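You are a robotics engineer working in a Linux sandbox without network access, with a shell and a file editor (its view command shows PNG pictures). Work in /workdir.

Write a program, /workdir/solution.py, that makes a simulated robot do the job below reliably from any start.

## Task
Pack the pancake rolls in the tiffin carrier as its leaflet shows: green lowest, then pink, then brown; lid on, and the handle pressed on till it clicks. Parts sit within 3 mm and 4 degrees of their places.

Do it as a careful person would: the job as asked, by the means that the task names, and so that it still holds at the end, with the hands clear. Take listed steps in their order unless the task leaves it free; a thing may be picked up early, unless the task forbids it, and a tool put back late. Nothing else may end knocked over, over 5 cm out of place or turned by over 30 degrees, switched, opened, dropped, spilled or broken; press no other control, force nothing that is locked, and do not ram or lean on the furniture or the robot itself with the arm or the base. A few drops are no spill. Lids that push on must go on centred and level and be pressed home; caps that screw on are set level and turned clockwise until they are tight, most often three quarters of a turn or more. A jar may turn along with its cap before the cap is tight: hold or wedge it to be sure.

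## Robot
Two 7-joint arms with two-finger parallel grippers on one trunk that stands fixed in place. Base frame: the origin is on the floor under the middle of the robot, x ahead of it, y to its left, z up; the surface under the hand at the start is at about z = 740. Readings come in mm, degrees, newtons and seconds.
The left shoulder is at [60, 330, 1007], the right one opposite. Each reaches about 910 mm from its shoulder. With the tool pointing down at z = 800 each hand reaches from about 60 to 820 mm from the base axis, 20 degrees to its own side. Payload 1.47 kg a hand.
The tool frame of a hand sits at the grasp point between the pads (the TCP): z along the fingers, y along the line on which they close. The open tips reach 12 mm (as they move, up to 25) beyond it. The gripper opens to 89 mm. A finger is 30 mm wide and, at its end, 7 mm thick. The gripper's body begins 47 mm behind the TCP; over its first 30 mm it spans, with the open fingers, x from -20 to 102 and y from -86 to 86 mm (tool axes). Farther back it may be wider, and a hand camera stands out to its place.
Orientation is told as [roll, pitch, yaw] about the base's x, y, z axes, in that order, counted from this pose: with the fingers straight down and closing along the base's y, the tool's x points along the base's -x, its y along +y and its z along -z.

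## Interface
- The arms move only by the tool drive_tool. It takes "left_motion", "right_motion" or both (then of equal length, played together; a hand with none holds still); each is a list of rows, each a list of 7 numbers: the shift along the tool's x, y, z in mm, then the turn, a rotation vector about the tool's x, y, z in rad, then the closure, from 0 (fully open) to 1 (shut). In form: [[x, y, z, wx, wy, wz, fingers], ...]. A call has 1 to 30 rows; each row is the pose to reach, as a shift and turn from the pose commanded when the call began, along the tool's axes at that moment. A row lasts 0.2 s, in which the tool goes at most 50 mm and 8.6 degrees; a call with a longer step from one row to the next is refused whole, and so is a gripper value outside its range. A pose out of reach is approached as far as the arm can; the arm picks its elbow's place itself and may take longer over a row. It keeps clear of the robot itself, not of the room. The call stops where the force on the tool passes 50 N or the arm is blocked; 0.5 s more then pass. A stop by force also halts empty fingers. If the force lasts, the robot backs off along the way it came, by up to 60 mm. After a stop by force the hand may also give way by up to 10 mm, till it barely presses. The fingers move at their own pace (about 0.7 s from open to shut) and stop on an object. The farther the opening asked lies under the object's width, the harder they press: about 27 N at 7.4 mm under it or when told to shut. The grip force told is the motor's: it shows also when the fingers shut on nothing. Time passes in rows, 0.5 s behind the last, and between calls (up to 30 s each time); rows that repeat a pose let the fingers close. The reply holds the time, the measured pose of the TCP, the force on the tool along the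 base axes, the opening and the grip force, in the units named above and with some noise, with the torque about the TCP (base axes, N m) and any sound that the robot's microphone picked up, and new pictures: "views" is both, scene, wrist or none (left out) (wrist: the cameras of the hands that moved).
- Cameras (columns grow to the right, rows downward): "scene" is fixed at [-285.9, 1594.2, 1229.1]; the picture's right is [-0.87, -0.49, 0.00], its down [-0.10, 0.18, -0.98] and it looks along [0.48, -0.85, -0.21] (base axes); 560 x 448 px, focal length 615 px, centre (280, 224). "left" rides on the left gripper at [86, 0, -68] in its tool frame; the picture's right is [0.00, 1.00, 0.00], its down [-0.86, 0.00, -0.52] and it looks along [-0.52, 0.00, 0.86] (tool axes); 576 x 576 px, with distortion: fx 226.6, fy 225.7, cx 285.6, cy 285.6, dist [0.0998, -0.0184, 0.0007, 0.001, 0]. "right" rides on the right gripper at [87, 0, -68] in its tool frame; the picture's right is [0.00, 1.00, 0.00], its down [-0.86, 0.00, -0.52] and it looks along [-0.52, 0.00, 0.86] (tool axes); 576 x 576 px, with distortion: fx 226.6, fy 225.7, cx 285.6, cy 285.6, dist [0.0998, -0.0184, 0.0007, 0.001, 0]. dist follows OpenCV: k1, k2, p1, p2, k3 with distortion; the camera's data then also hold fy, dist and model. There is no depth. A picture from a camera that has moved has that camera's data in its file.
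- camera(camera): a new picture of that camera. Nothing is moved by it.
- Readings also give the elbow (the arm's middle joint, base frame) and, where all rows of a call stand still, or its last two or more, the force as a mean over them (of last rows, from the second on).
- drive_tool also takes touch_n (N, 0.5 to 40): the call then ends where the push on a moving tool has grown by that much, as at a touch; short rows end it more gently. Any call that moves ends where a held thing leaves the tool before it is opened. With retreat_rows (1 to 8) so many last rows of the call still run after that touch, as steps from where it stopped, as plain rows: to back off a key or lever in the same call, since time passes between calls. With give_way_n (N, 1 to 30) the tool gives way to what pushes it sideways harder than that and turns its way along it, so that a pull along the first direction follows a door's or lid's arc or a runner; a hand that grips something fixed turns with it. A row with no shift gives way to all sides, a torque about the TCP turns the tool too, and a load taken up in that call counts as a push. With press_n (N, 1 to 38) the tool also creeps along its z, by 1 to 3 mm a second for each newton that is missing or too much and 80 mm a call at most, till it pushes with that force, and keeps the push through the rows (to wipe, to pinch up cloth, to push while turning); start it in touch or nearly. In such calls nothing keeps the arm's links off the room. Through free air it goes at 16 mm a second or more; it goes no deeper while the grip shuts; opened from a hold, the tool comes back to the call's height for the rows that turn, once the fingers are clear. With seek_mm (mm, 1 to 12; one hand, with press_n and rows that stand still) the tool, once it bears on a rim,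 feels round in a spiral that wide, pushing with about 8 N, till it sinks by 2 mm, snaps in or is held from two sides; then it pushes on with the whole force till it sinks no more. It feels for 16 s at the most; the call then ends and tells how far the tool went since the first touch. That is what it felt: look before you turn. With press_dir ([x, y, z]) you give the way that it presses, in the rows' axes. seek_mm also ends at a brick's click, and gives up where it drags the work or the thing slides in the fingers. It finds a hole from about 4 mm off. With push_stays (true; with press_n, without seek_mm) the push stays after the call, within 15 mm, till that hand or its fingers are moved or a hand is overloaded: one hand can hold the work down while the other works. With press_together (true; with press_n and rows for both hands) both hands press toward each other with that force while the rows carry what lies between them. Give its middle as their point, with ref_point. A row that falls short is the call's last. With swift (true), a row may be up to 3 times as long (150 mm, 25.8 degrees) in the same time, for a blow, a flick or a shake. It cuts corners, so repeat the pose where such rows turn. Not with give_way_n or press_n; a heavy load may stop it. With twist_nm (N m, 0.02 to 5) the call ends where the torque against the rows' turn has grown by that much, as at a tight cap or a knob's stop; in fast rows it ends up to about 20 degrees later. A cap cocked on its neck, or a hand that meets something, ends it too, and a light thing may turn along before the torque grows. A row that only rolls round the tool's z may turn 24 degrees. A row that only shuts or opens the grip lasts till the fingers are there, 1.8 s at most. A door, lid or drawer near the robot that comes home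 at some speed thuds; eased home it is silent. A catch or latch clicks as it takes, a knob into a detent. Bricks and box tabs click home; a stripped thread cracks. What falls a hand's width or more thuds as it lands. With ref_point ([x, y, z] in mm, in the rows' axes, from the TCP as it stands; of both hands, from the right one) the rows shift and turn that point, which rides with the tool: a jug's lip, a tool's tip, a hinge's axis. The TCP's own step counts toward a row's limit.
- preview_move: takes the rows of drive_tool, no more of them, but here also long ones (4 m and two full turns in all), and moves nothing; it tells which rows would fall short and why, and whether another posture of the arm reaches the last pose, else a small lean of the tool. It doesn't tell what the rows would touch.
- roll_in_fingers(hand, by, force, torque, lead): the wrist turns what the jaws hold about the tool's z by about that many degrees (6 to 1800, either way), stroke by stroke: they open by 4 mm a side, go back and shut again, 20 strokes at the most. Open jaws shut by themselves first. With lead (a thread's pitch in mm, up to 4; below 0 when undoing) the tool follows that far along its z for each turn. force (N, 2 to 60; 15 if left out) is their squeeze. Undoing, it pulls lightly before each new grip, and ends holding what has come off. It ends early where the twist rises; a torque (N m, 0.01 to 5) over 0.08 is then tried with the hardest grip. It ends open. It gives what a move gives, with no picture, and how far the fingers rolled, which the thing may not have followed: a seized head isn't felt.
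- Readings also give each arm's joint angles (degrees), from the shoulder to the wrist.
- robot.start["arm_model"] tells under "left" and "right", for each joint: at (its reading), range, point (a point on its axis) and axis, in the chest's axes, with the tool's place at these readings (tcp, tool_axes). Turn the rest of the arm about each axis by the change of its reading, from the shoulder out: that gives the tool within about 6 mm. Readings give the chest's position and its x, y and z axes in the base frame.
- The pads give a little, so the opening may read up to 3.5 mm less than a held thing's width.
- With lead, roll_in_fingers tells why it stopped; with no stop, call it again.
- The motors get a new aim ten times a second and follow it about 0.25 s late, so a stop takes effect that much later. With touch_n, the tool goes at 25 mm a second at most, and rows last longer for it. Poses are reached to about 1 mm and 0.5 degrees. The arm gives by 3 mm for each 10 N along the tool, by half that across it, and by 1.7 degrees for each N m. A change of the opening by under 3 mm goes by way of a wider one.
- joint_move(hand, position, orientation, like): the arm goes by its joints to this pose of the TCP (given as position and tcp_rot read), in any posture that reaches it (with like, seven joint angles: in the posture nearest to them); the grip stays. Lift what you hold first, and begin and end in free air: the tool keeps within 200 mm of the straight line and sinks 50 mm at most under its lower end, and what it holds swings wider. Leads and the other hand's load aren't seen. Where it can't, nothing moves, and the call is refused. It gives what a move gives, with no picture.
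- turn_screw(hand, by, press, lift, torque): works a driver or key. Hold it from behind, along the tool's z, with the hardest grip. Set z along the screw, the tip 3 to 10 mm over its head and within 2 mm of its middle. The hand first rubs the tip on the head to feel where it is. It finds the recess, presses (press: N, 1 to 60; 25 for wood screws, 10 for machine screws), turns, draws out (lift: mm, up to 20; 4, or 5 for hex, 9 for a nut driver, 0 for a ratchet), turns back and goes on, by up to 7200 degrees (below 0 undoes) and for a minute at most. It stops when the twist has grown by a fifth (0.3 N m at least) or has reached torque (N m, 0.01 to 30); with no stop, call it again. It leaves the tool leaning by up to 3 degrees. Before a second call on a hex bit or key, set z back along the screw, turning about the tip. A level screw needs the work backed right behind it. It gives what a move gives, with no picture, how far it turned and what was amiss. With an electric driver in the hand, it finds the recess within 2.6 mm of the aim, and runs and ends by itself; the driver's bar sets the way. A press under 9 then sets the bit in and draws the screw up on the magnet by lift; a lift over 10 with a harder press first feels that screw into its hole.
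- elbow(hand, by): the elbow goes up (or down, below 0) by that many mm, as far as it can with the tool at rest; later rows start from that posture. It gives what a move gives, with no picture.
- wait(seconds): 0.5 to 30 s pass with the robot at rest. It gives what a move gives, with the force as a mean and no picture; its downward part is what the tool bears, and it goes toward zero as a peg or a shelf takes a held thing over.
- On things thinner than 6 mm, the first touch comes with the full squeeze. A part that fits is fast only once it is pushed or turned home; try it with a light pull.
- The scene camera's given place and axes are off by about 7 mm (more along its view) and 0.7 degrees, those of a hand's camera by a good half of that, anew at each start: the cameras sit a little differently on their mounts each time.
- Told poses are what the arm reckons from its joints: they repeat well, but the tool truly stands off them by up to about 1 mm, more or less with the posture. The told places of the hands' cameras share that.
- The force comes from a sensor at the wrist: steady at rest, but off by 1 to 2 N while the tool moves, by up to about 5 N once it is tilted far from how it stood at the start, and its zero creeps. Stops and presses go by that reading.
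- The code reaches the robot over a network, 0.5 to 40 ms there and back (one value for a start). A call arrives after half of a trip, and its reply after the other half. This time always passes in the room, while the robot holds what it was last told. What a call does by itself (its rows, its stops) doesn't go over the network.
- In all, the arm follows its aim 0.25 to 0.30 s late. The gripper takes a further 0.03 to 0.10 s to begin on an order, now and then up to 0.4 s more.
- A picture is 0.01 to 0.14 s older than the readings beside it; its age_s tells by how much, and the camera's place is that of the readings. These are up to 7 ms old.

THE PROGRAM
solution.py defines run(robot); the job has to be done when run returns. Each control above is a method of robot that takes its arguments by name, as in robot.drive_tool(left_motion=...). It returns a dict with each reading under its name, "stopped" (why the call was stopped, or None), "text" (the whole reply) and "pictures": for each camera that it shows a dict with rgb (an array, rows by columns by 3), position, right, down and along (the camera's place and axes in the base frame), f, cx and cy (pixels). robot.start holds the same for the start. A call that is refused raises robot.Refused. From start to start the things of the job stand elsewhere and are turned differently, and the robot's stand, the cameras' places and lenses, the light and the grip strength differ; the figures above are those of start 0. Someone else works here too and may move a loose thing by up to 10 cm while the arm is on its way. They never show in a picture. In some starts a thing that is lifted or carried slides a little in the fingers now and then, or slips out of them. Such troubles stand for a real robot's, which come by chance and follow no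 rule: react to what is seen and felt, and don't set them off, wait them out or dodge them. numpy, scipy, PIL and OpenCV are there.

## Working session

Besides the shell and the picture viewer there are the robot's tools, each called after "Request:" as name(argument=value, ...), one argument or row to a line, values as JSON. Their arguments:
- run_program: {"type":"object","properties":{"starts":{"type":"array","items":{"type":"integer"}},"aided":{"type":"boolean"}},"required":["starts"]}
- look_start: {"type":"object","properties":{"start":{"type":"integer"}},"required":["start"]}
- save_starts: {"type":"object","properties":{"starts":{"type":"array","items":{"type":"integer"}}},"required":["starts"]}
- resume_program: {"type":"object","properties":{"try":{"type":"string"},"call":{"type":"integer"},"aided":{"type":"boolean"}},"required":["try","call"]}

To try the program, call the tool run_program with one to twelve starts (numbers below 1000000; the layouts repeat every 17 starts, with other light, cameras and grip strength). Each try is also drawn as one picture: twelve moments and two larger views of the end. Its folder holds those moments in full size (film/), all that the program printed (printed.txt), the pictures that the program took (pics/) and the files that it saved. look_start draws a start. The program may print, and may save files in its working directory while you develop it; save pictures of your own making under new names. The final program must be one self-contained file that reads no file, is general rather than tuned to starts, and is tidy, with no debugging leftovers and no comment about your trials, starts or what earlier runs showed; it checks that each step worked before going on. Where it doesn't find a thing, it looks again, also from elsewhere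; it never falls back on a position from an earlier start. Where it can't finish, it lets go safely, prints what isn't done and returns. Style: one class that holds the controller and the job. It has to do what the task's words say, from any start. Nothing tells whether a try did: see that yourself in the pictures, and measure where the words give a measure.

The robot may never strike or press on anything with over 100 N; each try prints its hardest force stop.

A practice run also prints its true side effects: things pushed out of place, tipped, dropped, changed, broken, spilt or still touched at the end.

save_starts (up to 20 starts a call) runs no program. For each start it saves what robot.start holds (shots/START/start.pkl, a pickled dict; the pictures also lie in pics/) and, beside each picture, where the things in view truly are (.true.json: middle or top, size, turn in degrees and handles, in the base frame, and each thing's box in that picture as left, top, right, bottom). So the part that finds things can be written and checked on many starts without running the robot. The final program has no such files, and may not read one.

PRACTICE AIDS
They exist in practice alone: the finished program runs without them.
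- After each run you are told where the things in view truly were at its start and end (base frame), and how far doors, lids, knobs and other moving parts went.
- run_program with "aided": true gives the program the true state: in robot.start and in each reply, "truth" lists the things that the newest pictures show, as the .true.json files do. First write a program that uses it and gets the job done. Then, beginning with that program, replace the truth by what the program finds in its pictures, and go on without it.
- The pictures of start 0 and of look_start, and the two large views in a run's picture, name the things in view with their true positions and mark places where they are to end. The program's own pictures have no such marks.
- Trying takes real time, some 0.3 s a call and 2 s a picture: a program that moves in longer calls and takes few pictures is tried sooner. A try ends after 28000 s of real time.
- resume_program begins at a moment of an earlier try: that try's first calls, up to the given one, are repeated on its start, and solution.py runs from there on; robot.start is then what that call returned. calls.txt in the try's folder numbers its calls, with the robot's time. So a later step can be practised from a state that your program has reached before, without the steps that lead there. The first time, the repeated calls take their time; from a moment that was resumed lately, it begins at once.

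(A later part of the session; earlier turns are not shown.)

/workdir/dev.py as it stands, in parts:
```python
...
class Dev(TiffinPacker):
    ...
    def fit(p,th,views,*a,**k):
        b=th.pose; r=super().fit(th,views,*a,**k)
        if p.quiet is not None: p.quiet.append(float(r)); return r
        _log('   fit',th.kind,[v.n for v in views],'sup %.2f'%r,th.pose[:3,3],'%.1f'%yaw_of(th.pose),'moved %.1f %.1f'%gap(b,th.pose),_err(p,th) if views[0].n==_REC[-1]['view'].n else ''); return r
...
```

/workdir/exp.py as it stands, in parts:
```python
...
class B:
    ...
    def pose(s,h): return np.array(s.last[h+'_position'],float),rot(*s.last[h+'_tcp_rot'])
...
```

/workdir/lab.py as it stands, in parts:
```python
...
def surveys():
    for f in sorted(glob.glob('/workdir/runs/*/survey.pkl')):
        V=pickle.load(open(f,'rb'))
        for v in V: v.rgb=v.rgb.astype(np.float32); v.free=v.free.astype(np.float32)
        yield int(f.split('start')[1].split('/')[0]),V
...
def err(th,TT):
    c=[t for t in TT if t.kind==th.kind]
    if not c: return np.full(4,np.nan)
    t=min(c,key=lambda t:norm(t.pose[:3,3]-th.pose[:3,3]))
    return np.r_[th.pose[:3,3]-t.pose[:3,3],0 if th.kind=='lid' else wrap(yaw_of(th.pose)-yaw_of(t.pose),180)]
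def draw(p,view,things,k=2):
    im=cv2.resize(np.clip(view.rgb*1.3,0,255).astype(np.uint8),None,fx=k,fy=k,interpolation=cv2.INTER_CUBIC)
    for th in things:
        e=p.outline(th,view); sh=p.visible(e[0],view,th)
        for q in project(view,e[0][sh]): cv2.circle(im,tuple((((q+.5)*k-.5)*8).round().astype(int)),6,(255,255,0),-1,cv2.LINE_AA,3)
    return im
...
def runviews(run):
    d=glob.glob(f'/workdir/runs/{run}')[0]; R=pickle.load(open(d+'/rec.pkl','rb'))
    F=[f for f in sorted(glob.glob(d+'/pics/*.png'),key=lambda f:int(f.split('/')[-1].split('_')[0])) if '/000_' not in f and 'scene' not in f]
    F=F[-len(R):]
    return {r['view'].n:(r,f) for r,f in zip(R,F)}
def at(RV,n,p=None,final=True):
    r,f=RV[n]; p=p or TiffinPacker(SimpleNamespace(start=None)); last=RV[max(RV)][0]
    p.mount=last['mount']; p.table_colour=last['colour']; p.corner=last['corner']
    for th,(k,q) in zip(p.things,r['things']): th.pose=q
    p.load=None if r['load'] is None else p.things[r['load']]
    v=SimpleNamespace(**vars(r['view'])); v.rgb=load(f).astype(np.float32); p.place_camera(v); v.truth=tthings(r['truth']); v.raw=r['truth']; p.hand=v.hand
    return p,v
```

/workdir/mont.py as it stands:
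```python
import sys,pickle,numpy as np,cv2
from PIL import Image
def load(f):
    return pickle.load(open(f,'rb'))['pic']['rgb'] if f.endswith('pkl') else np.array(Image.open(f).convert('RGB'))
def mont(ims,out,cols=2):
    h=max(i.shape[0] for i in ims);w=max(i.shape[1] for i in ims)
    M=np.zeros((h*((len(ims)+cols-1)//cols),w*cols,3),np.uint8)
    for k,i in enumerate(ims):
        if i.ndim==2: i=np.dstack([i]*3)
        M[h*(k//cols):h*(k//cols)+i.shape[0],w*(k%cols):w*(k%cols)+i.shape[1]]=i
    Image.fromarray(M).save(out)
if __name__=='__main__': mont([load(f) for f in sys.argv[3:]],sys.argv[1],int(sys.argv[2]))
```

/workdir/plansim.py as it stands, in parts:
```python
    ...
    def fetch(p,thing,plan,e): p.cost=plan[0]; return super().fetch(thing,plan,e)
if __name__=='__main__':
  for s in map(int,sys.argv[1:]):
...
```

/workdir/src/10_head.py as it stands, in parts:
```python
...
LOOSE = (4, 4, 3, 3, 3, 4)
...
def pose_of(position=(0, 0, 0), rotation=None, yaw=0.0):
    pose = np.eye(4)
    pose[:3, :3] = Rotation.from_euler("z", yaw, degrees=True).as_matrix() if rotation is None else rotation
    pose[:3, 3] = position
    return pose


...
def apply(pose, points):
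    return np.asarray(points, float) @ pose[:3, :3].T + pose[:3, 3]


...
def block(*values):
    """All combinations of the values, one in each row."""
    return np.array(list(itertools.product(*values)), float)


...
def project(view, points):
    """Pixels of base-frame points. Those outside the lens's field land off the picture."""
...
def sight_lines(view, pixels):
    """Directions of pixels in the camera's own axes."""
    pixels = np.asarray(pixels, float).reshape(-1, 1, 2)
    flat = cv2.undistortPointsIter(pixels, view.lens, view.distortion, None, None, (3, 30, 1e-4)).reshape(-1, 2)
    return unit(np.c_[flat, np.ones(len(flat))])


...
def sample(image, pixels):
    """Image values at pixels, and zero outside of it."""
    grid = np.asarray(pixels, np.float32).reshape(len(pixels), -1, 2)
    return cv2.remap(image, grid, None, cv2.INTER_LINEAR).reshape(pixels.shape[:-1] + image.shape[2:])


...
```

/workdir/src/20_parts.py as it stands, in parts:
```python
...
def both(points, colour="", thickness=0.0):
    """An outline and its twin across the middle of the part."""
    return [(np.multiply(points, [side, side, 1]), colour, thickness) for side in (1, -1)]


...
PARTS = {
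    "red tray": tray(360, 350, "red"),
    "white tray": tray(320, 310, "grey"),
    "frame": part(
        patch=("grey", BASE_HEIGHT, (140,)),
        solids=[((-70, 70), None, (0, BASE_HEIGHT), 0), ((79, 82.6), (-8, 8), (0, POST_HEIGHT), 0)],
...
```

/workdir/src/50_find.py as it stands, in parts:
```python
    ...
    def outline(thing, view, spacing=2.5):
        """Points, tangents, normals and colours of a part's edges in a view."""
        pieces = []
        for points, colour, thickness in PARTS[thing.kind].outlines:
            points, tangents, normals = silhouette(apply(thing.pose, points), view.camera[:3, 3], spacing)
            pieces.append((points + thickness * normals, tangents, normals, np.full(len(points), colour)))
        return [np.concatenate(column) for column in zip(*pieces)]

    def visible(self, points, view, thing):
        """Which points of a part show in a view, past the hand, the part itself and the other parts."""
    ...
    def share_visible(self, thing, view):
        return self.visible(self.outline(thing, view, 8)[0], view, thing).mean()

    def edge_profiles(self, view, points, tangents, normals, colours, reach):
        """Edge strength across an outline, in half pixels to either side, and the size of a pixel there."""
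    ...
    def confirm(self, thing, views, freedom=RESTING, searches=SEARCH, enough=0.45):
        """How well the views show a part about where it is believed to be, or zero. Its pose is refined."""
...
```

View /tmp/a.png

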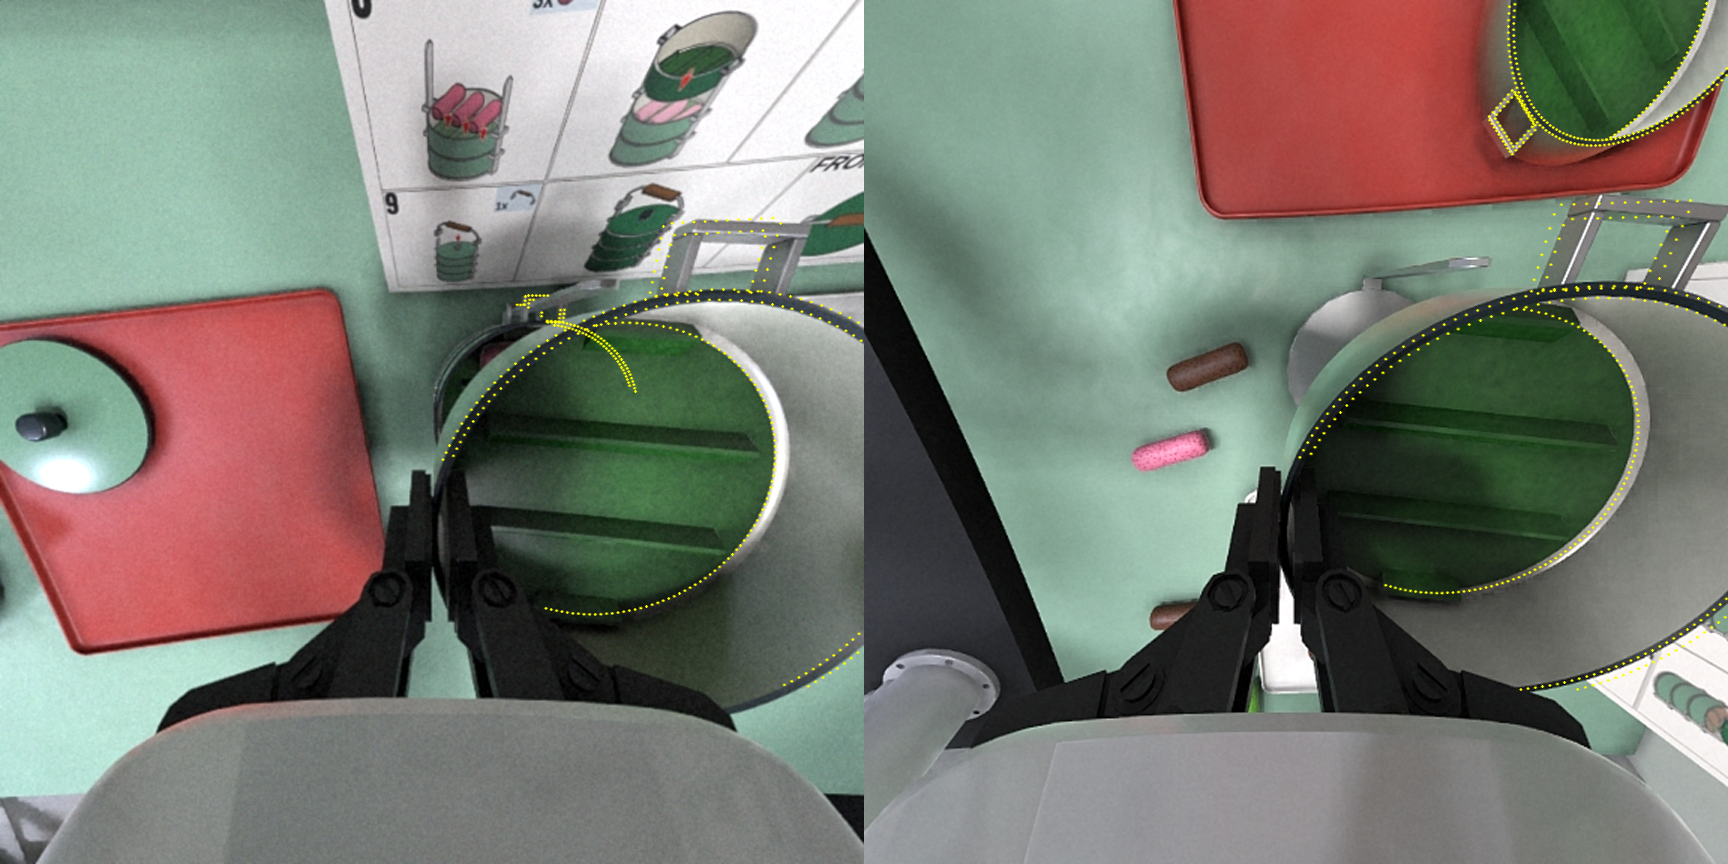

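```bash
cd /workdir; export OMP_NUM_THREADS=1 OPENBLAS_NUM_THREADS=1; cat > t13.py <<'EOF'
from lab import *
import os
def held(glob_,kind='tin'):
    for d in sorted(glob.glob('/workdir/runs/'+glob_)):
        run=os.path.basename(d)
        if not os.path.exists(d+'/rec.pkl'): continue
        RV=runviews(run)
        for n,(r,f) in RV.items():
            if r['load'] is not None and r['things'][r['load']][0]==kind: yield run,n,RV
def lugmodel(z0,z1,yi=10.6,yo=13.2,xi=84.4,xo=87,x0=70.5):
    return [*both(block((x0,xo),(yi,yo),(z0,z1))),*both(block((x0,xo),(-yo,-yi),(z0,z1))),*both(block((xi,xo),(-yo,yo),(z0,z1)))]
if __name__=='__main__':
    ims=[]
    base=PARTS['tin'].outlines[:3]
    for run,n in (('042_start50',494),('042_start36',121),('042_start50',468),('042_start36',82)):
        p,v=at(runviews(run),n); t=p.load
        PARTS['tin'].outlines=base
        p.fit(t,[v],LOOSE,(24,16,10,6,4,3,2))
        PARTS['tin'].outlines=base+lugmodel(39.5,42.5)
        best=[]
        P0=t.pose
        for yaw in np.arange(-10,10,.25):
            t.pose=P0@pose_of(yaw=yaw); e=p.outline(t,v,1); o=(norm(apply(inv(t.pose),e[0])[:,:2],axis=1)>73)&p.visible(e[0],v,t)
            s=p.edge_profiles(v,*(c[o] for c in e),2)[0].max(axis=1); best.append((np.mean(s/(s+.1)),yaw))
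        print(run,n,max(best),np.round([b[0] for b in best[::2]],2))
        t.pose=P0@pose_of(yaw=max(best)[1]); print(err(t,v.truth))
        c=(project(v,apply(t.pose,[[80,0,41],[-80,0,41]])));c=c[c[:,1].argmin()]
        x,y=(c*5).astype(int); im=draw(p,v,[t],5); im=np.pad(im,((0,400),(0,400),(0,0)))
        ims.append(im[y-220:y+220,x-400:x+400])
    mont(ims,'/tmp/a.png',2)
EOF
python t13.py
```

```text
042_start50 494 (np.float32(0.69465125), np.float64(-1.75)) [0.49 0.49 0.5  0.51 0.58 0.58 0.6  0.59 0.6  0.61 0.62 0.62 0.61 0.6  0.62 0.66 0.69 0.67 0.58 0.54 0.53 0.55 0.54 0.53 0.53 0.5  0.5  0.49 0.48 0.48 0.49 0.5  0.5
 0.51 0.5  0.49 0.49 0.51 0.53 0.55]
[-0.68 -2.08  0.27  2.98]
042_start36 121 (np.float32(0.6402938), np.float64(-6.5)) [0.45 0.45 0.51 0.56 0.56 0.55 0.63 0.64 0.64 0.62 0.5  0.51 0.51 0.53 0.59 0.58 0.56 0.48 0.42 0.39 0.4  0.43 0.42 0.41 0.41 0.42 0.42 0.41 0.39 0.38 0.37 0.36 0.35
 0.36 0.35 0.33 0.33 0.34 0.35 0.36]
[-1.94  0.57  3.58 -0.7 ]
042_start50 468 (np.float32(0.6811578), np.float64(-3.5)) [0.42 0.43 0.44 0.45 0.46 0.49 0.55 0.57 0.58 0.6  0.62 0.62 0.64 0.68 0.57 0.56 0.6  0.6  0.62 0.61 0.55 0.47 0.43 0.43 0.42 0.43 0.44 0.43 0.41 0.39 0.37 0.37 0.37
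 0.37 0.37 0.37 0.37 0.37 0.37 0.36]
[ 0.23 -0.94  1.59 -0.08]
042_start36 82 (np.float32(0.72541785), np.float64(-2.25)) [0.5  0.49 0.51 0.53 0.53 0.54 0.54 0.55 0.57 0.62 0.64 0.64 0.62 0.65 0.68 0.71 0.72 0.66 0.64 0.62 0.67 0.68 0.68 0.57 0.47 0.44 0.45 0.46 0.45 0.43 0.42 0.41 0.4
 0.38 0.38 0.38 0.37 0.37 0.37 0.36]
[-0.13 -0.57  2.26 -0.79]
```

View /tmp/a.png

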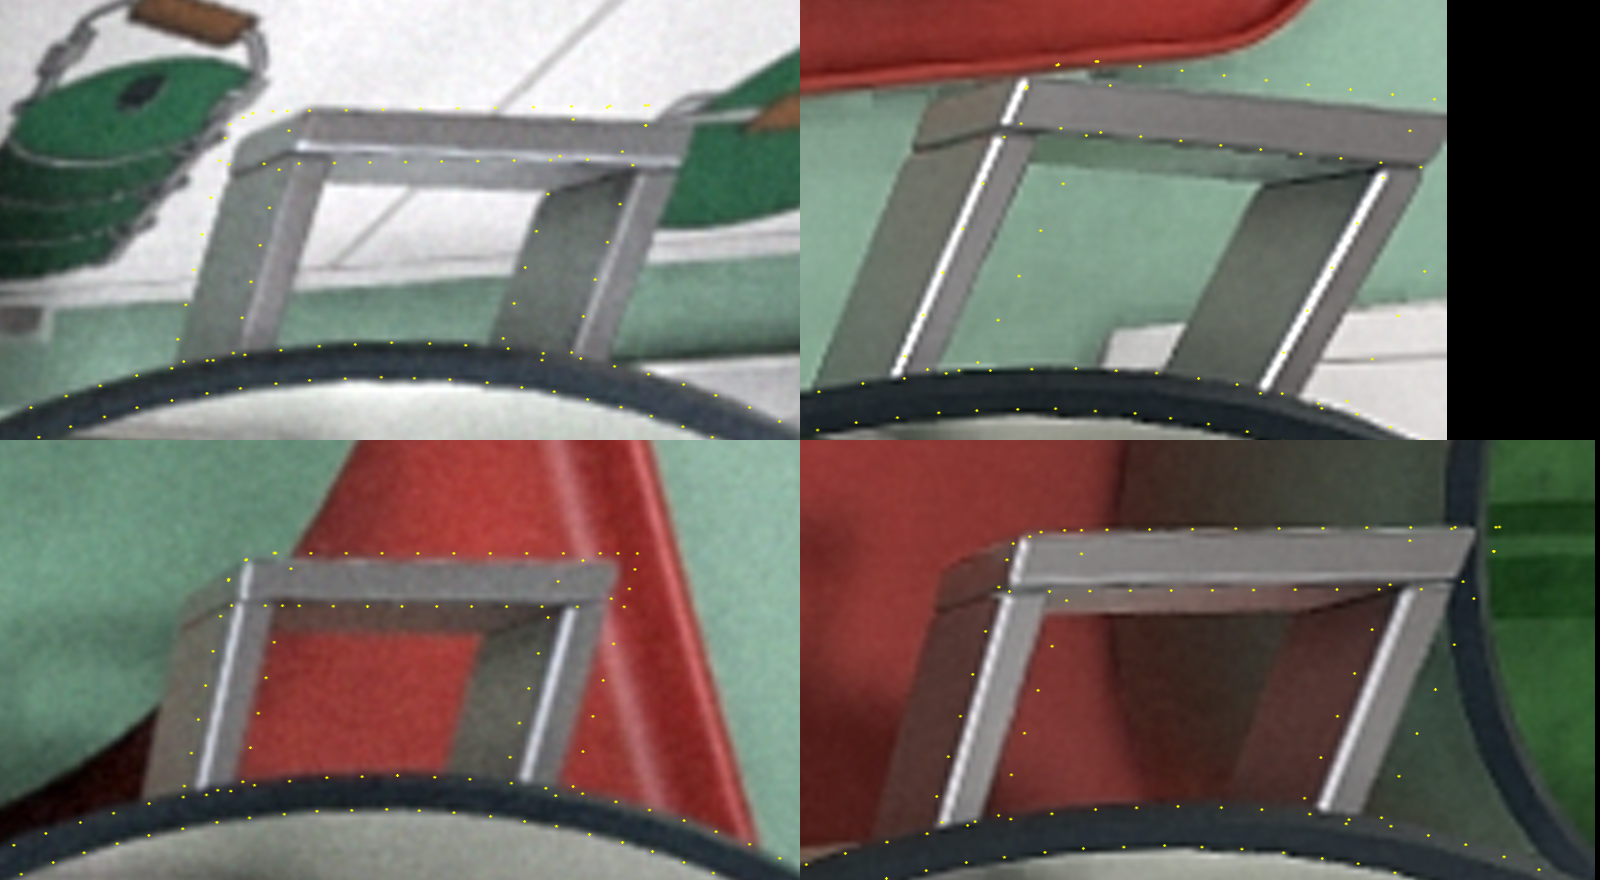

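```bash
cd /workdir; export OMP_NUM_THREADS=1 OPENBLAS_NUM_THREADS=1; python - <<'EOF'
from t13 import *
base=PARTS['tin'].outlines[:3]
# A outer-left top, B outer-right top, C inner-left top (hole), D inner-right top (hole), E outer-left bottom, F inner-right bottom (hole)
pts={('042_start50',494):((0,0),-1.75,[(305,111),(693,120),(330,158),(640,168),(235,147),(545,190)]),
('042_start36',121):((800,0),-6.5,[(1022,78),(1450,117),(1035,135),(1385,165),(922,105),(1265,183)]),
('042_start50',468):((0,440),-3.5,[(247,561),(617,563),(275,600),(570,602),(183,602),(482,633)]),
('042_start36',82):((800,440),-2.25,[(1022,537),(1474,529),(1047,588),(1408,582),(943,572),(1300,611)])}
for (run,n),(o,yaw,q) in pts.items():
    p,v=at(runviews(run),n); t=p.load
    PARTS['tin'].outlines=base
    p.fit(t,[v],LOOSE,(24,16,10,6,4,3,2))
    t.pose=t.pose@pose_of(yaw=yaw); e=err(t,v.truth)
    c=(project(v,apply(t.pose,[[80,0,41],[-80,0,41]])));c=c[c[:,1].argmin()]
    x,y=(c*5).astype(int)
    px=(np.array(q)-o+[x-400,y-220]+.5)/5-.5
    T=t.pose@pose_of(yaw=-e[3])
    eye=apply(inv(T),v.camera[:3,3]); L=sight_lines(v,px)@v.camera[:3,:3].T@T[:3,:3]
    print(run,n,'eye',eye,e)
    for z in (38,39,40,41,42):
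        P=eye+L*((z-eye[2])/L[:,2:])
        zb=[eye[2]+L[i,2]*(P[j,1]-eye[1])/L[i,1] for i,j in((4,0),(5,3))]
        print(' ',z,P[:4,:2].ravel(),np.array(zb))
EOF
```

```text
042_start50 494 eye [ 54.31  74.88 142.86] [-0.68 -2.08  0.27  2.98]
  38 [ 87.76  11.6   88.19 -15.6   84.75   8.76  84.94 -13.24] [30.39 30.32]
  39 [ 87.44  12.2   87.87 -14.73  84.46   9.4   84.65 -12.39] [31.46 31.4 ]
  40 [ 87.12  12.81  87.55 -13.87  84.17  10.03  84.36 -11.55] [32.53 32.47]
  41 [ 86.81  13.41  87.22 -13.01  83.88  10.66  84.06 -10.71] [33.61 33.54]
  42 [ 86.49  14.01  86.9  -12.15  83.59  11.29  83.77  -9.87] [34.68 34.62]
042_start36 121 eye [ 63.85  75.18 128.54] [-1.94  0.57  3.58 -0.7 ]
  38 [ 87.18  11.58  87.26 -15.07  84.36   9.24  84.5  -12.8 ] [29.64 30.61]
  39 [ 86.92  12.28  87.   -14.07  84.14   9.97  84.27 -11.83] [30.74 31.69]
  40 [ 86.66  12.98  86.75 -13.08  83.91  10.7   84.04 -10.86] [31.83 32.77]
  41 [ 86.4   13.68  86.49 -12.08  83.68  11.43  83.81  -9.89] [32.92 33.86]
  42 [ 86.15  14.39  86.23 -11.08  83.46  12.16  83.58  -8.91] [34.01 34.94]
042_start50 468 eye [ 51.28  71.95 143.66] [ 0.23 -0.94  1.59 -0.08]
  38 [ 88.01  11.11  87.87 -15.76  85.27   8.37  85.16 -13.2 ] [30.23 30.38]
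  39 [ 87.66  11.69  87.53 -14.93  84.95   8.97  84.84 -12.4 ] [31.3  31.46]
  40 [ 87.31  12.27  87.18 -14.1   84.62   9.57  84.52 -11.59] [32.38 32.53]
  41 [ 86.97  12.84  86.83 -13.27  84.3   10.17  84.2  -10.79] [33.45 33.6 ]
  42 [ 86.62  13.42  86.49 -12.44  83.98  10.78  83.88  -9.98] [34.53 34.67]
042_start36 82 eye [ 65.56  66.68 132.54] [-0.13 -0.57  2.26 -0.79]
  38 [ 87.89  10.55  87.77 -16.77  85.     8.03  84.91 -14.09] [29.98 30.57]
  39 [ 87.65  11.14  87.53 -15.89  84.79   8.65  84.7  -13.24] [31.06 31.65]
  40 [ 87.42  11.74  87.3  -15.01  84.59   9.27  84.5  -12.38] [32.15 32.73]
  41 [ 87.18  12.33  87.06 -14.13  84.38   9.89  84.29 -11.53] [33.23 33.8 ]
  42 [ 86.94  12.93  86.83 -13.24  84.17  10.51  84.09 -10.67] [34.32 34.88]
```

```bash
cd /workdir; export OMP_NUM_THREADS=1 OPENBLAS_NUM_THREADS=1; cat > t14.py <<'EOF'
from t13 import *
base=PARTS['tin'].outlines[:3]; old=PARTS['tin'].outlines
new=base+lugmodel(33.5,41,xi=84.2,xo=86.9)
PARTS['tin'].solids[2]=((70,87),(10.5,13.2),(33.5,41),0); PARTS['tin'].solids[3]=((84.2,87),(-13.2,13.2),(33.5,41),0)
R=[]
for run,n,RV in held(sys.argv[1]):
    p,v=at(RV,n); t=p.load; P=t.pose; row=[]
    if p.share_visible(t,v)<.2: continue
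    for o in (old,new):
        PARTS['tin'].outlines=o; t.pose=P
        s=p.confirm(t,[v],LOOSE,(24,16,10,6,4,3,2),enough=.3); row+=[s,err(t,v.truth)[3]]
    P0=t.pose; best=[]
    for yaw in np.arange(-12,12.1,.5):
        t.pose=P0@pose_of(yaw=yaw); e=p.outline(t,v); o=(norm(apply(inv(t.pose),e[0])[:,:2],axis=1)>74)
        s=p.edge_profiles(v,*(c[o] for c in e),2)[0].max(axis=1); best.append((np.sum(s/(s+.1)),yaw))
    t.pose=P0@pose_of(yaw=max(best)[1]); row+=[max(best)[0]/max(b for b,y in best if abs(y-max(best)[1])>1.6),err(t,v.truth)[3]]
    s=p.fit(t,[v],LOOSE,(4,3,2,2)); row+=[s,*err(t,v.truth)]
    print(run,n,np.array(row),flush=True); R.append(row)
R=np.array(R); print('rms',np.sqrt((R**2).mean(0)),'\nmax',abs(R).max(0))
EOF
(python t14.py '042_start[34][0-6]' > /tmp/o1.txt &  python t14.py '042_start[345][7-9]' > /tmp/o2.txt; python t14.py '042_start50' > /tmp/o3.txt; wait); awk 'NR%3==0' /tmp/o1.txt; tail -n2 /tmp/o1.txt /tmp/o2.txt;  awk 'NR%3==0' /tmp/o3.txt; tail -n2 /tmp/o3.txt
```

```text
042_start35 113 [ 0.69  0.4   0.68  0.24  1.23  0.74  0.68  0.17 -0.02  1.25  0.22]
042_start35 217 [ 0.7  -0.16  0.69 -0.03  1.   -0.03  0.68 -0.58  0.3   0.81 -0.02]
042_start35 326 [0.69 0.33 0.69 0.23 1.23 0.73 0.69 0.04 0.06 0.58 0.21]
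042_start36 91 [ 0.49  5.48  0.48  6.09  1.17 -0.41  0.62 -0.01 -0.22  7.1  -0.01]
042_start36 121 [ 0.6   7.05  0.61  5.89  1.22  0.89  0.75 -1.81  0.36  3.37  0.37]
042_start36 144 [ 0.6   5.98  0.57  6.02  1.15  0.52  0.68 -1.21  0.25  2.73  0.41]
042_start36 167 [ 0.6   5.36  0.55  5.43  1.05 -0.07  0.63 -1.13  0.78  3.22 -0.25]
042_start36 189 [ 0.6   6.26  0.55  7.48  1.06 18.48  0.57 -1.89  1.04  3.35 18.29]
042_start36 211 [ 0.61  5.52  0.57  5.39  1.06 17.39  0.53 -1.18  1.45  3.31 17.44]
042_start36 233 [ 0.62  5.64  0.58  5.68  1.06 17.68  0.51 -1.95  1.48  3.4  17.7 ]
042_start36 255 [ 0.6   5.87  0.63  5.84  1.02 16.34  0.52 -0.79  1.59  2.98 16.36]
042_start36 277 [ 0.6   6.11  0.56  6.29  1.07 15.79  0.56 -0.52  1.33  2.   16.13]
042_start36 299 [ 0.61  6.88  0.53  7.92  1.15 17.92  0.51 -1.24  0.92  3.1  17.76]
042_start36 321 [ 0.61  6.47  0.55  6.24  1.2  16.74  0.52 -1.94  1.34  3.51 16.84]
042_start36 344 [ 0.6   7.16  0.55  7.09  1.06 16.59  0.51 -0.78  1.75  3.53 16.77]
042_start36 368 [ 0.61  6.82  0.55  6.66  1.12 17.16  0.52 -1.28  1.69  3.4  17.14]
042_start36 391 [ 0.61  0.92  0.59  0.81  1.04 12.82  0.5  -1.36  0.38  6.92 12.78]
042_start36 534 [ 0.66  0.05  0.71 -0.36  1.2  -0.36  0.7  -1.29  0.45  2.41 -0.36]
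042_start36 638 [ 0.66 -0.03  0.71  0.05  1.28  0.05  0.71 -0.83  0.47  2.33  0.05]
042_start40 98 [ 0.68  0.18  0.68 -0.06  1.24 -0.06  0.68 -0.27 -0.84  0.31 -0.08]
042_start40 218 [ 0.65 -0.24  0.57 -0.27  1.19  0.23  0.58  0.03 -1.65  7.94 -0.26]
042_start40 397 [ 0.69 -0.33  0.69 -0.3   1.13 -0.3   0.7   0.92  0.8   1.5  -0.28]
042_start41 88 [ 0.64  0.25  0.65  0.16  1.1   0.66  0.65 -0.89 -1.14  2.06  0.17]
042_start41 194 [ 0.64  0.97  0.64  0.38  1.27 -0.12  0.64 -0.21 -0.7   2.15  0.4 ]
042_start41 289 [ 0.66 -0.55  0.65 -0.49  1.21 -0.49  0.65 -0.56 -0.5   1.06 -0.48]
042_start43 84 [ 0.59 -0.31  0.58 -0.19  1.17 -0.19  0.58  0.84 -0.38  1.08 -0.15]
042_start44 83 [ 0.7   0.5   0.65  0.46  1.06  0.46  0.65 -0.23 -0.87  0.23  0.47]
042_start44 176 [ 0.69  0.27  0.63  0.2   1.09  0.2   0.63 -0.78 -1.21  1.06  0.2 ]
042_start44 278 [ 0.65  0.01  0.66  0.41  1.13 11.91  0.51  0.69 -0.11 -0.14 11.65]
042_start45 110 [ 0.71  0.13  0.69 -0.27  1.07  0.23  0.68 -1.19 -0.49  2.51 -0.27]
042_start45 272 [ 0.67  0.1   0.67  0.07  1.02  0.57  0.66 -1.23 -1.26  1.88  0.07]
042_start45 418 [ 0.69  0.18  0.71  0.13  1.17  0.13  0.71 -0.17 -0.95  1.47  0.13]
==> /tmp/o1.txt <==
rms [0.64 4.1  0.62 4.22 1.14 9.97 0.62 1.37 1.32 6.09 9.97] 
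max [ 0.73  7.38  0.72  9.3   1.42 19.05  0.75  5.9   4.22 25.05 19.06]

==> /tmp/o2.txt <==
rms [0.64 0.76 0.64 0.67 1.17 2.62 0.64 0.96 1.32 6.13 2.56] 
max [ 0.69  2.18  0.7   1.62  1.34 13.16  0.71  3.41  5.03 20.58 13.05]
042_start50 87 [ 0.75  0.03  0.76  0.24  1.2   0.74  0.76 -0.01 -0.42  1.71  0.25]
042_start50 286 [ 0.69  3.2   0.74  0.39  1.17  0.39  0.74 -0.74 -1.    1.86  0.38]
042_start50 309 [ 0.68  3.19  0.76  0.38  1.2   0.88  0.76 -0.09 -1.13  1.31  0.37]
042_start50 331 [ 0.71  1.36  0.74 -0.46  1.15 -0.46  0.74 -0.69 -0.95  1.66 -0.47]
042_start50 468 [ 0.79 -0.09  0.69  1.23  1.07  0.23  0.75 -0.04 -0.83  1.99 -0.02]
042_start50 490 [ 0.65  4.32  0.62  4.2   1.14 -0.3   0.71 -0.14 -0.87  0.29 -0.43]
042_start50 512 [ 0.64  4.84  0.62  5.04  1.13  0.04  0.72 -0.06 -1.29  1.13  0.45]
042_start50 534 [ 0.65  4.89  0.61  5.72  1.17  0.22  0.73  0.03 -1.34  0.82  0.38]
042_start50 556 [ 0.65  4.76  0.65  4.64  1.17 -0.36  0.73 -0.42 -1.24  0.49 -0.21]
042_start50 578 [ 0.6   5.34  0.61  5.78  1.13  0.28  0.7   0.4  -1.23  0.93  0.41]
042_start50 600 [ 0.62  4.76  0.6   5.09  1.16 -0.41  0.69  0.08 -2.22  0.25 -0.21]
042_start50 622 [ 0.6   5.71  0.57  6.26  1.17  0.26  0.67 -0.71 -1.88  0.38  0.18]
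042_start50 646 [ 0.6   5.2   0.58  5.29  1.18 -0.71  0.68 -0.42 -1.35  0.09 -0.37]
042_start50 668 [ 0.58  5.63  0.55  6.68  1.    0.68  0.62  0.47 -2.08  1.61  0.32]
042_start50 690 [ 0.58  4.94  0.56  4.92  1.   16.92  0.59 -0.87 -2.13 -0.5  17.17]
042_start50 712 [ 0.58  5.58  0.55  5.59  1.   17.59  0.57  0.12 -2.18  0.16 17.6 ]
042_start50 736 [ 0.58  5.54  0.54  7.66  1.09 18.16  0.58 -0.55 -2.05  0.15 18.41]
rms [ 0.64  5.74  0.63  5.84  1.14  9.18  0.69  5.3  12.65 26.97  9.24] 
max [  0.79  26.25   0.78  26.25   1.26  37.75   0.78  36.79  89.83 187.79  37.95]
```

```bash
cd /workdir; export OMP_NUM_THREADS=1 OPENBLAS_NUM_THREADS=1; python - <<'EOF'
from t13 import *
base=PARTS['tin'].outlines[:3]
PARTS['tin'].outlines=base+lugmodel(33.5,41,xi=84.2,xo=86.9)
ims=[]
for run,n in (('042_start36',189),('042_start44',278),('042_start50',712),('042_start36',391)):
    p,v=at(runviews(run),n); t=p.load
    p.confirm(t,[v],LOOSE,(24,16,10,6,4,3,2),enough=.3); t.pose=t.pose@pose_of(yaw=11.5)
    ims.append(draw(p,v,[t],2)[100:600,352:])
mont(ims,'/tmp/a.png',2)
EOF
```

```text
(no output)
```

View /tmp/a.png

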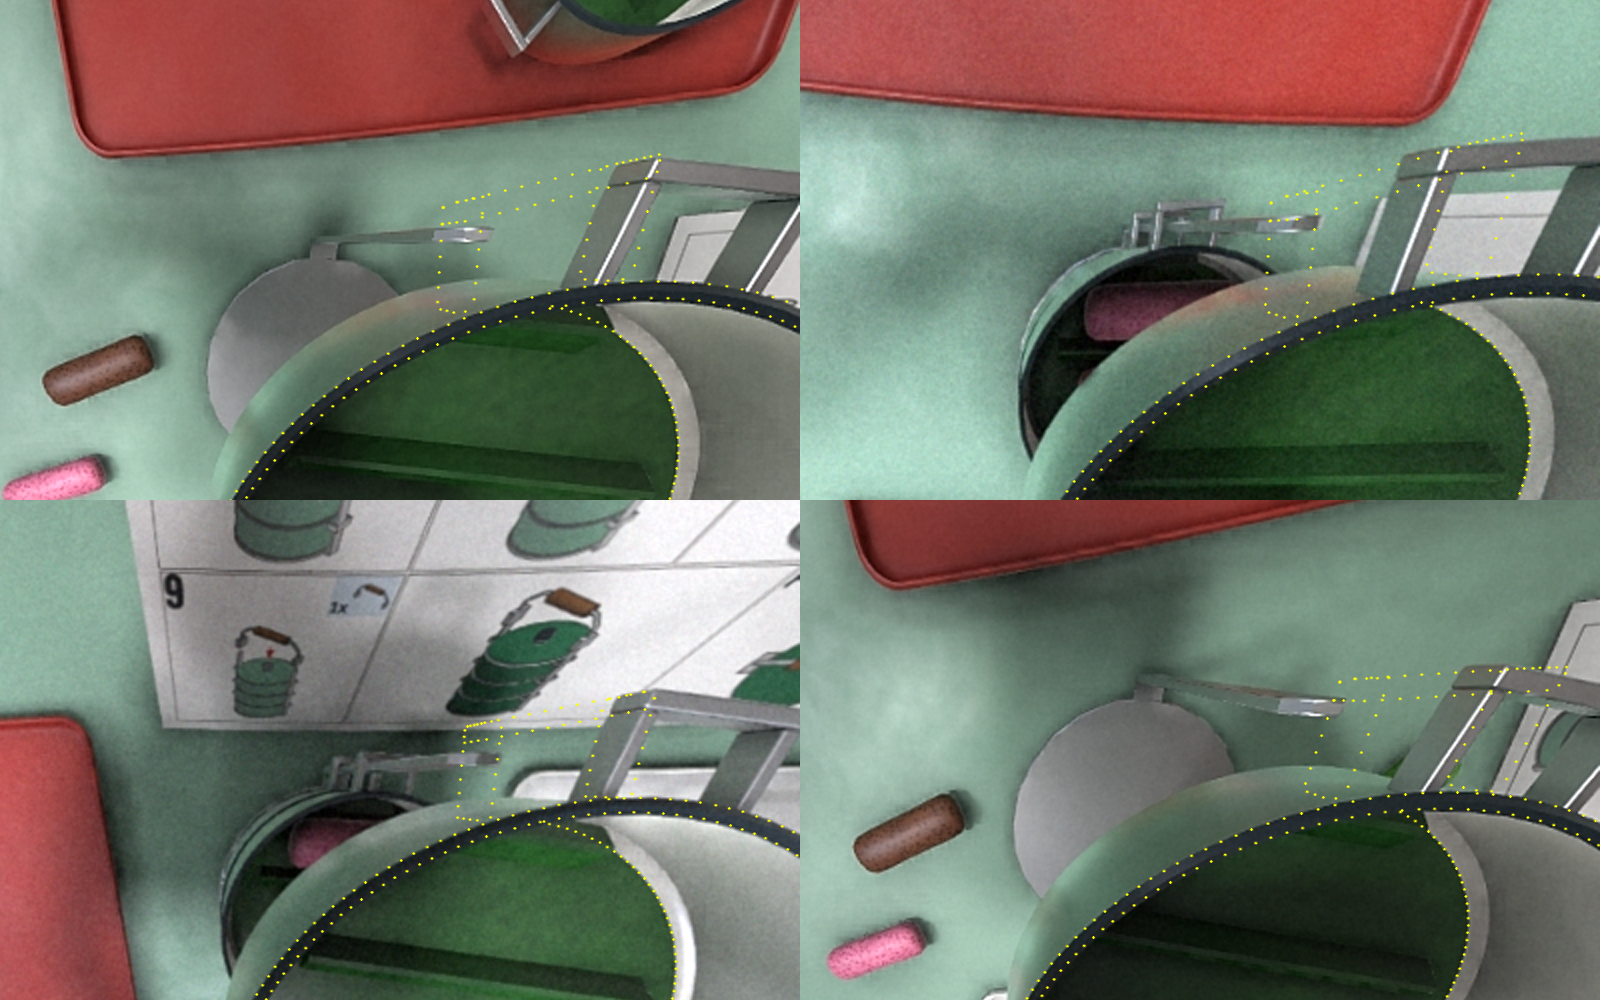

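```bash
cd /workdir; export OMP_NUM_THREADS=1 OPENBLAS_NUM_THREADS=1; cat > t14.py <<'EOF'
from t13 import *
base=PARTS['tin'].outlines[:3]
PARTS['tin'].outlines=base+lugmodel(33.5,41,xi=84.2,xo=86.9)
PARTS['tin'].solids[2]=((70,87),(10.5,13.2),(33.5,41),0); PARTS['tin'].solids[3]=((84.2,87),(-13.2,13.2),(33.5,41),0)
R=[]
for run,n,RV in held(sys.argv[1]):
    p,v=at(RV,n); t=p.load; P=t.pose; row=[]
    s=p.confirm(t,[v],LOOSE,(24,16,10,6,4,3,2),enough=.3); e0=err(t,v.truth)[3]; row+=[s,e0]
    if not s: continue
    P0=t.pose; S=[]; Y=np.arange(-12,12.1,.5)
    for yaw in Y:
        t.pose=P0@pose_of(yaw=yaw); e=p.outline(t,v); o=(norm(apply(inv(t.pose),e[0])[:,:2],axis=1)>74)&(sample(v.free,project(v,e[0]))>.99)
        rad=abs(e[1][o]@t.pose[:3,0])>.9
        s=p.edge_profiles(v,*(c[o] for c in e),2)[0].max(axis=1)
        S.append([np.mean(s/(s+.1)),np.mean(s**2/(s**2+.07**2)),np.mean((s/(s+.1))[rad]),np.mean((s**2/(s**2+.07**2))[rad])])
    for s in np.array(S).T:
        good=abs(Y+e0)<1.3; row+=[s[good].max()-s[~good].max(),Y[s.argmax()]+e0]
    R.append(row); print(run,n,np.array(row),flush=True)
R=np.array(R); print('n',len(R),'mean',R.mean(0),'\nmin',R.min(0),(abs(R)>1.3).sum(0))
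EOF
(python t14.py '042_start[34][0-6]' > /tmp/o1.txt &  python t14.py '042_start[345][7-9]' > /tmp/o2.txt; python t14.py '042_start50' > /tmp/o3.txt; wait); tail -n2 /tmp/o[123].txt
```

```text
==> /tmp/o1.txt <==
n 96 mean [ 0.61  2.65  0.05 -0.36  0.09 -0.23  0.05 -0.99  0.1  -0.71] 
min [ 0.47 -1.86 -0.13 -4.76 -0.13 -4.76 -0.22 -5.71 -0.23 -5.71] [ 0 43  0 14  0 11  0 33  0 23]

==> /tmp/o2.txt <==
n 36 mean [ 0.64  0.08  0.07 -0.03  0.11 -0.01  0.1   0.09  0.18  0.05] 
min [ 0.56 -1.62  0.01 -1.13  0.04 -1.13 -0.04 -0.78  0.   -0.63] [0 3 0 0 0 0 0 1 0 0]

==> /tmp/o3.txt <==
n 50 mean [ 0.63  3.91  0.08  0.03  0.12  0.03  0.15 -0.16  0.21 -0.03] 
min [ 0.53 -0.46 -0.   -1.17  0.01 -1.17 -0.04 -3.77 -0.06 -0.86] [ 0 40  0  1  0  0  0  2  0  1]
```

```bash
cd /workdir; export OMP_NUM_THREADS=1 OPENBLAS_NUM_THREADS=1; cat > t14.py <<'EOF'
from t13 import *
base=PARTS['tin'].outlines[:3]; old=PARTS['tin'].outlines
L=lugmodel(33.5,41,xi=84.2,xo=86.9)
faces=[o for y in (-13.2,-10.6,10.6,13.2) for o in both(block((70.5,86.9 if abs(y)>12 else 84.2),[y],(33.5,41)))]
PARTS['tin'].solids[2]=((70,87),(10.5,13.2),(33.5,41),0); PARTS['tin'].solids[3]=((84.2,87),(-13.2,13.2),(33.5,41),0)
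R=[]
for run,n,RV in held(sys.argv[1]):
    p,v=at(RV,n); t=p.load; P=t.pose; row=[]
    PARTS['tin'].outlines=old+L[:4]
    s=p.confirm(t,[v],LOOSE,(24,16,10,6,4,3,2),enough=.3); e0=err(t,v.truth)[3]; row+=[s,e0]
    if not s: continue
    P0=t.pose; S=[]; Y=np.arange(-12,12.1,.5)
    for yaw in Y:
      S.append([])
      for O in (old,old+L[:4],base+L[:4]+lugmodel(41,41,xi=84.2,xo=86.9)[:4]):
        PARTS['tin'].outlines=O
        t.pose=P0@pose_of(yaw=yaw); e=p.outline(t,v); o=(norm(apply(inv(t.pose),e[0])[:,:2],axis=1)>74)&(sample(v.free,project(v,e[0]))>.99)
        s=p.edge_profiles(v,*(c[o] for c in e),2)[0].max(axis=1)
        S[-1]+=[np.mean(s**2/(s**2+.07**2))]
    for s in np.array(S).T:
        good=abs(Y+e0)<1.4; row+=[s[good].max()-s[~good].max(),Y[s.argmax()]+e0]
    R.append(row); print(run,n,np.array(row),flush=True)
R=np.array(R); print('n',len(R),'mean',R.mean(0),'\nmin',R.min(0),(abs(R)>1.4).sum(0))
EOF
(python t14.py '042_start[34][0-6]' > /tmp/o1.txt &  python t14.py '042_start[345][7-9]' > /tmp/o2.txt; python t14.py '042_start50' > /tmp/o3.txt; wait); tail -n2 /tmp/o[123].txt
```

```text
==> /tmp/o1.txt <==
n 96 mean [ 0.62  2.55  0.14  0.15  0.16  0.08  0.18 -0.27] 
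min [ 0.47 -2.12 -0.   -0.88 -0.   -4.2  -0.1  -5.7 ] [ 0 44  0  1  0  2  0  8]

==> /tmp/o2.txt <==
n 36 mean [ 0.64  0.21  0.15 -0.01  0.19 -0.05  0.23 -0.09] 
min [ 0.56 -2.18  0.07 -0.69  0.1  -0.69  0.09 -0.69] [0 5 0 0 0 0 0 0]

==> /tmp/o3.txt <==
n 50 mean [ 0.61  4.09  0.11 -0.02  0.16  0.01  0.18  0.04] 
min [ 0.51 -0.43  0.06 -0.87  0.11 -0.87  0.12 -0.93] [ 0 43  0  0  0  0  0  0]
```

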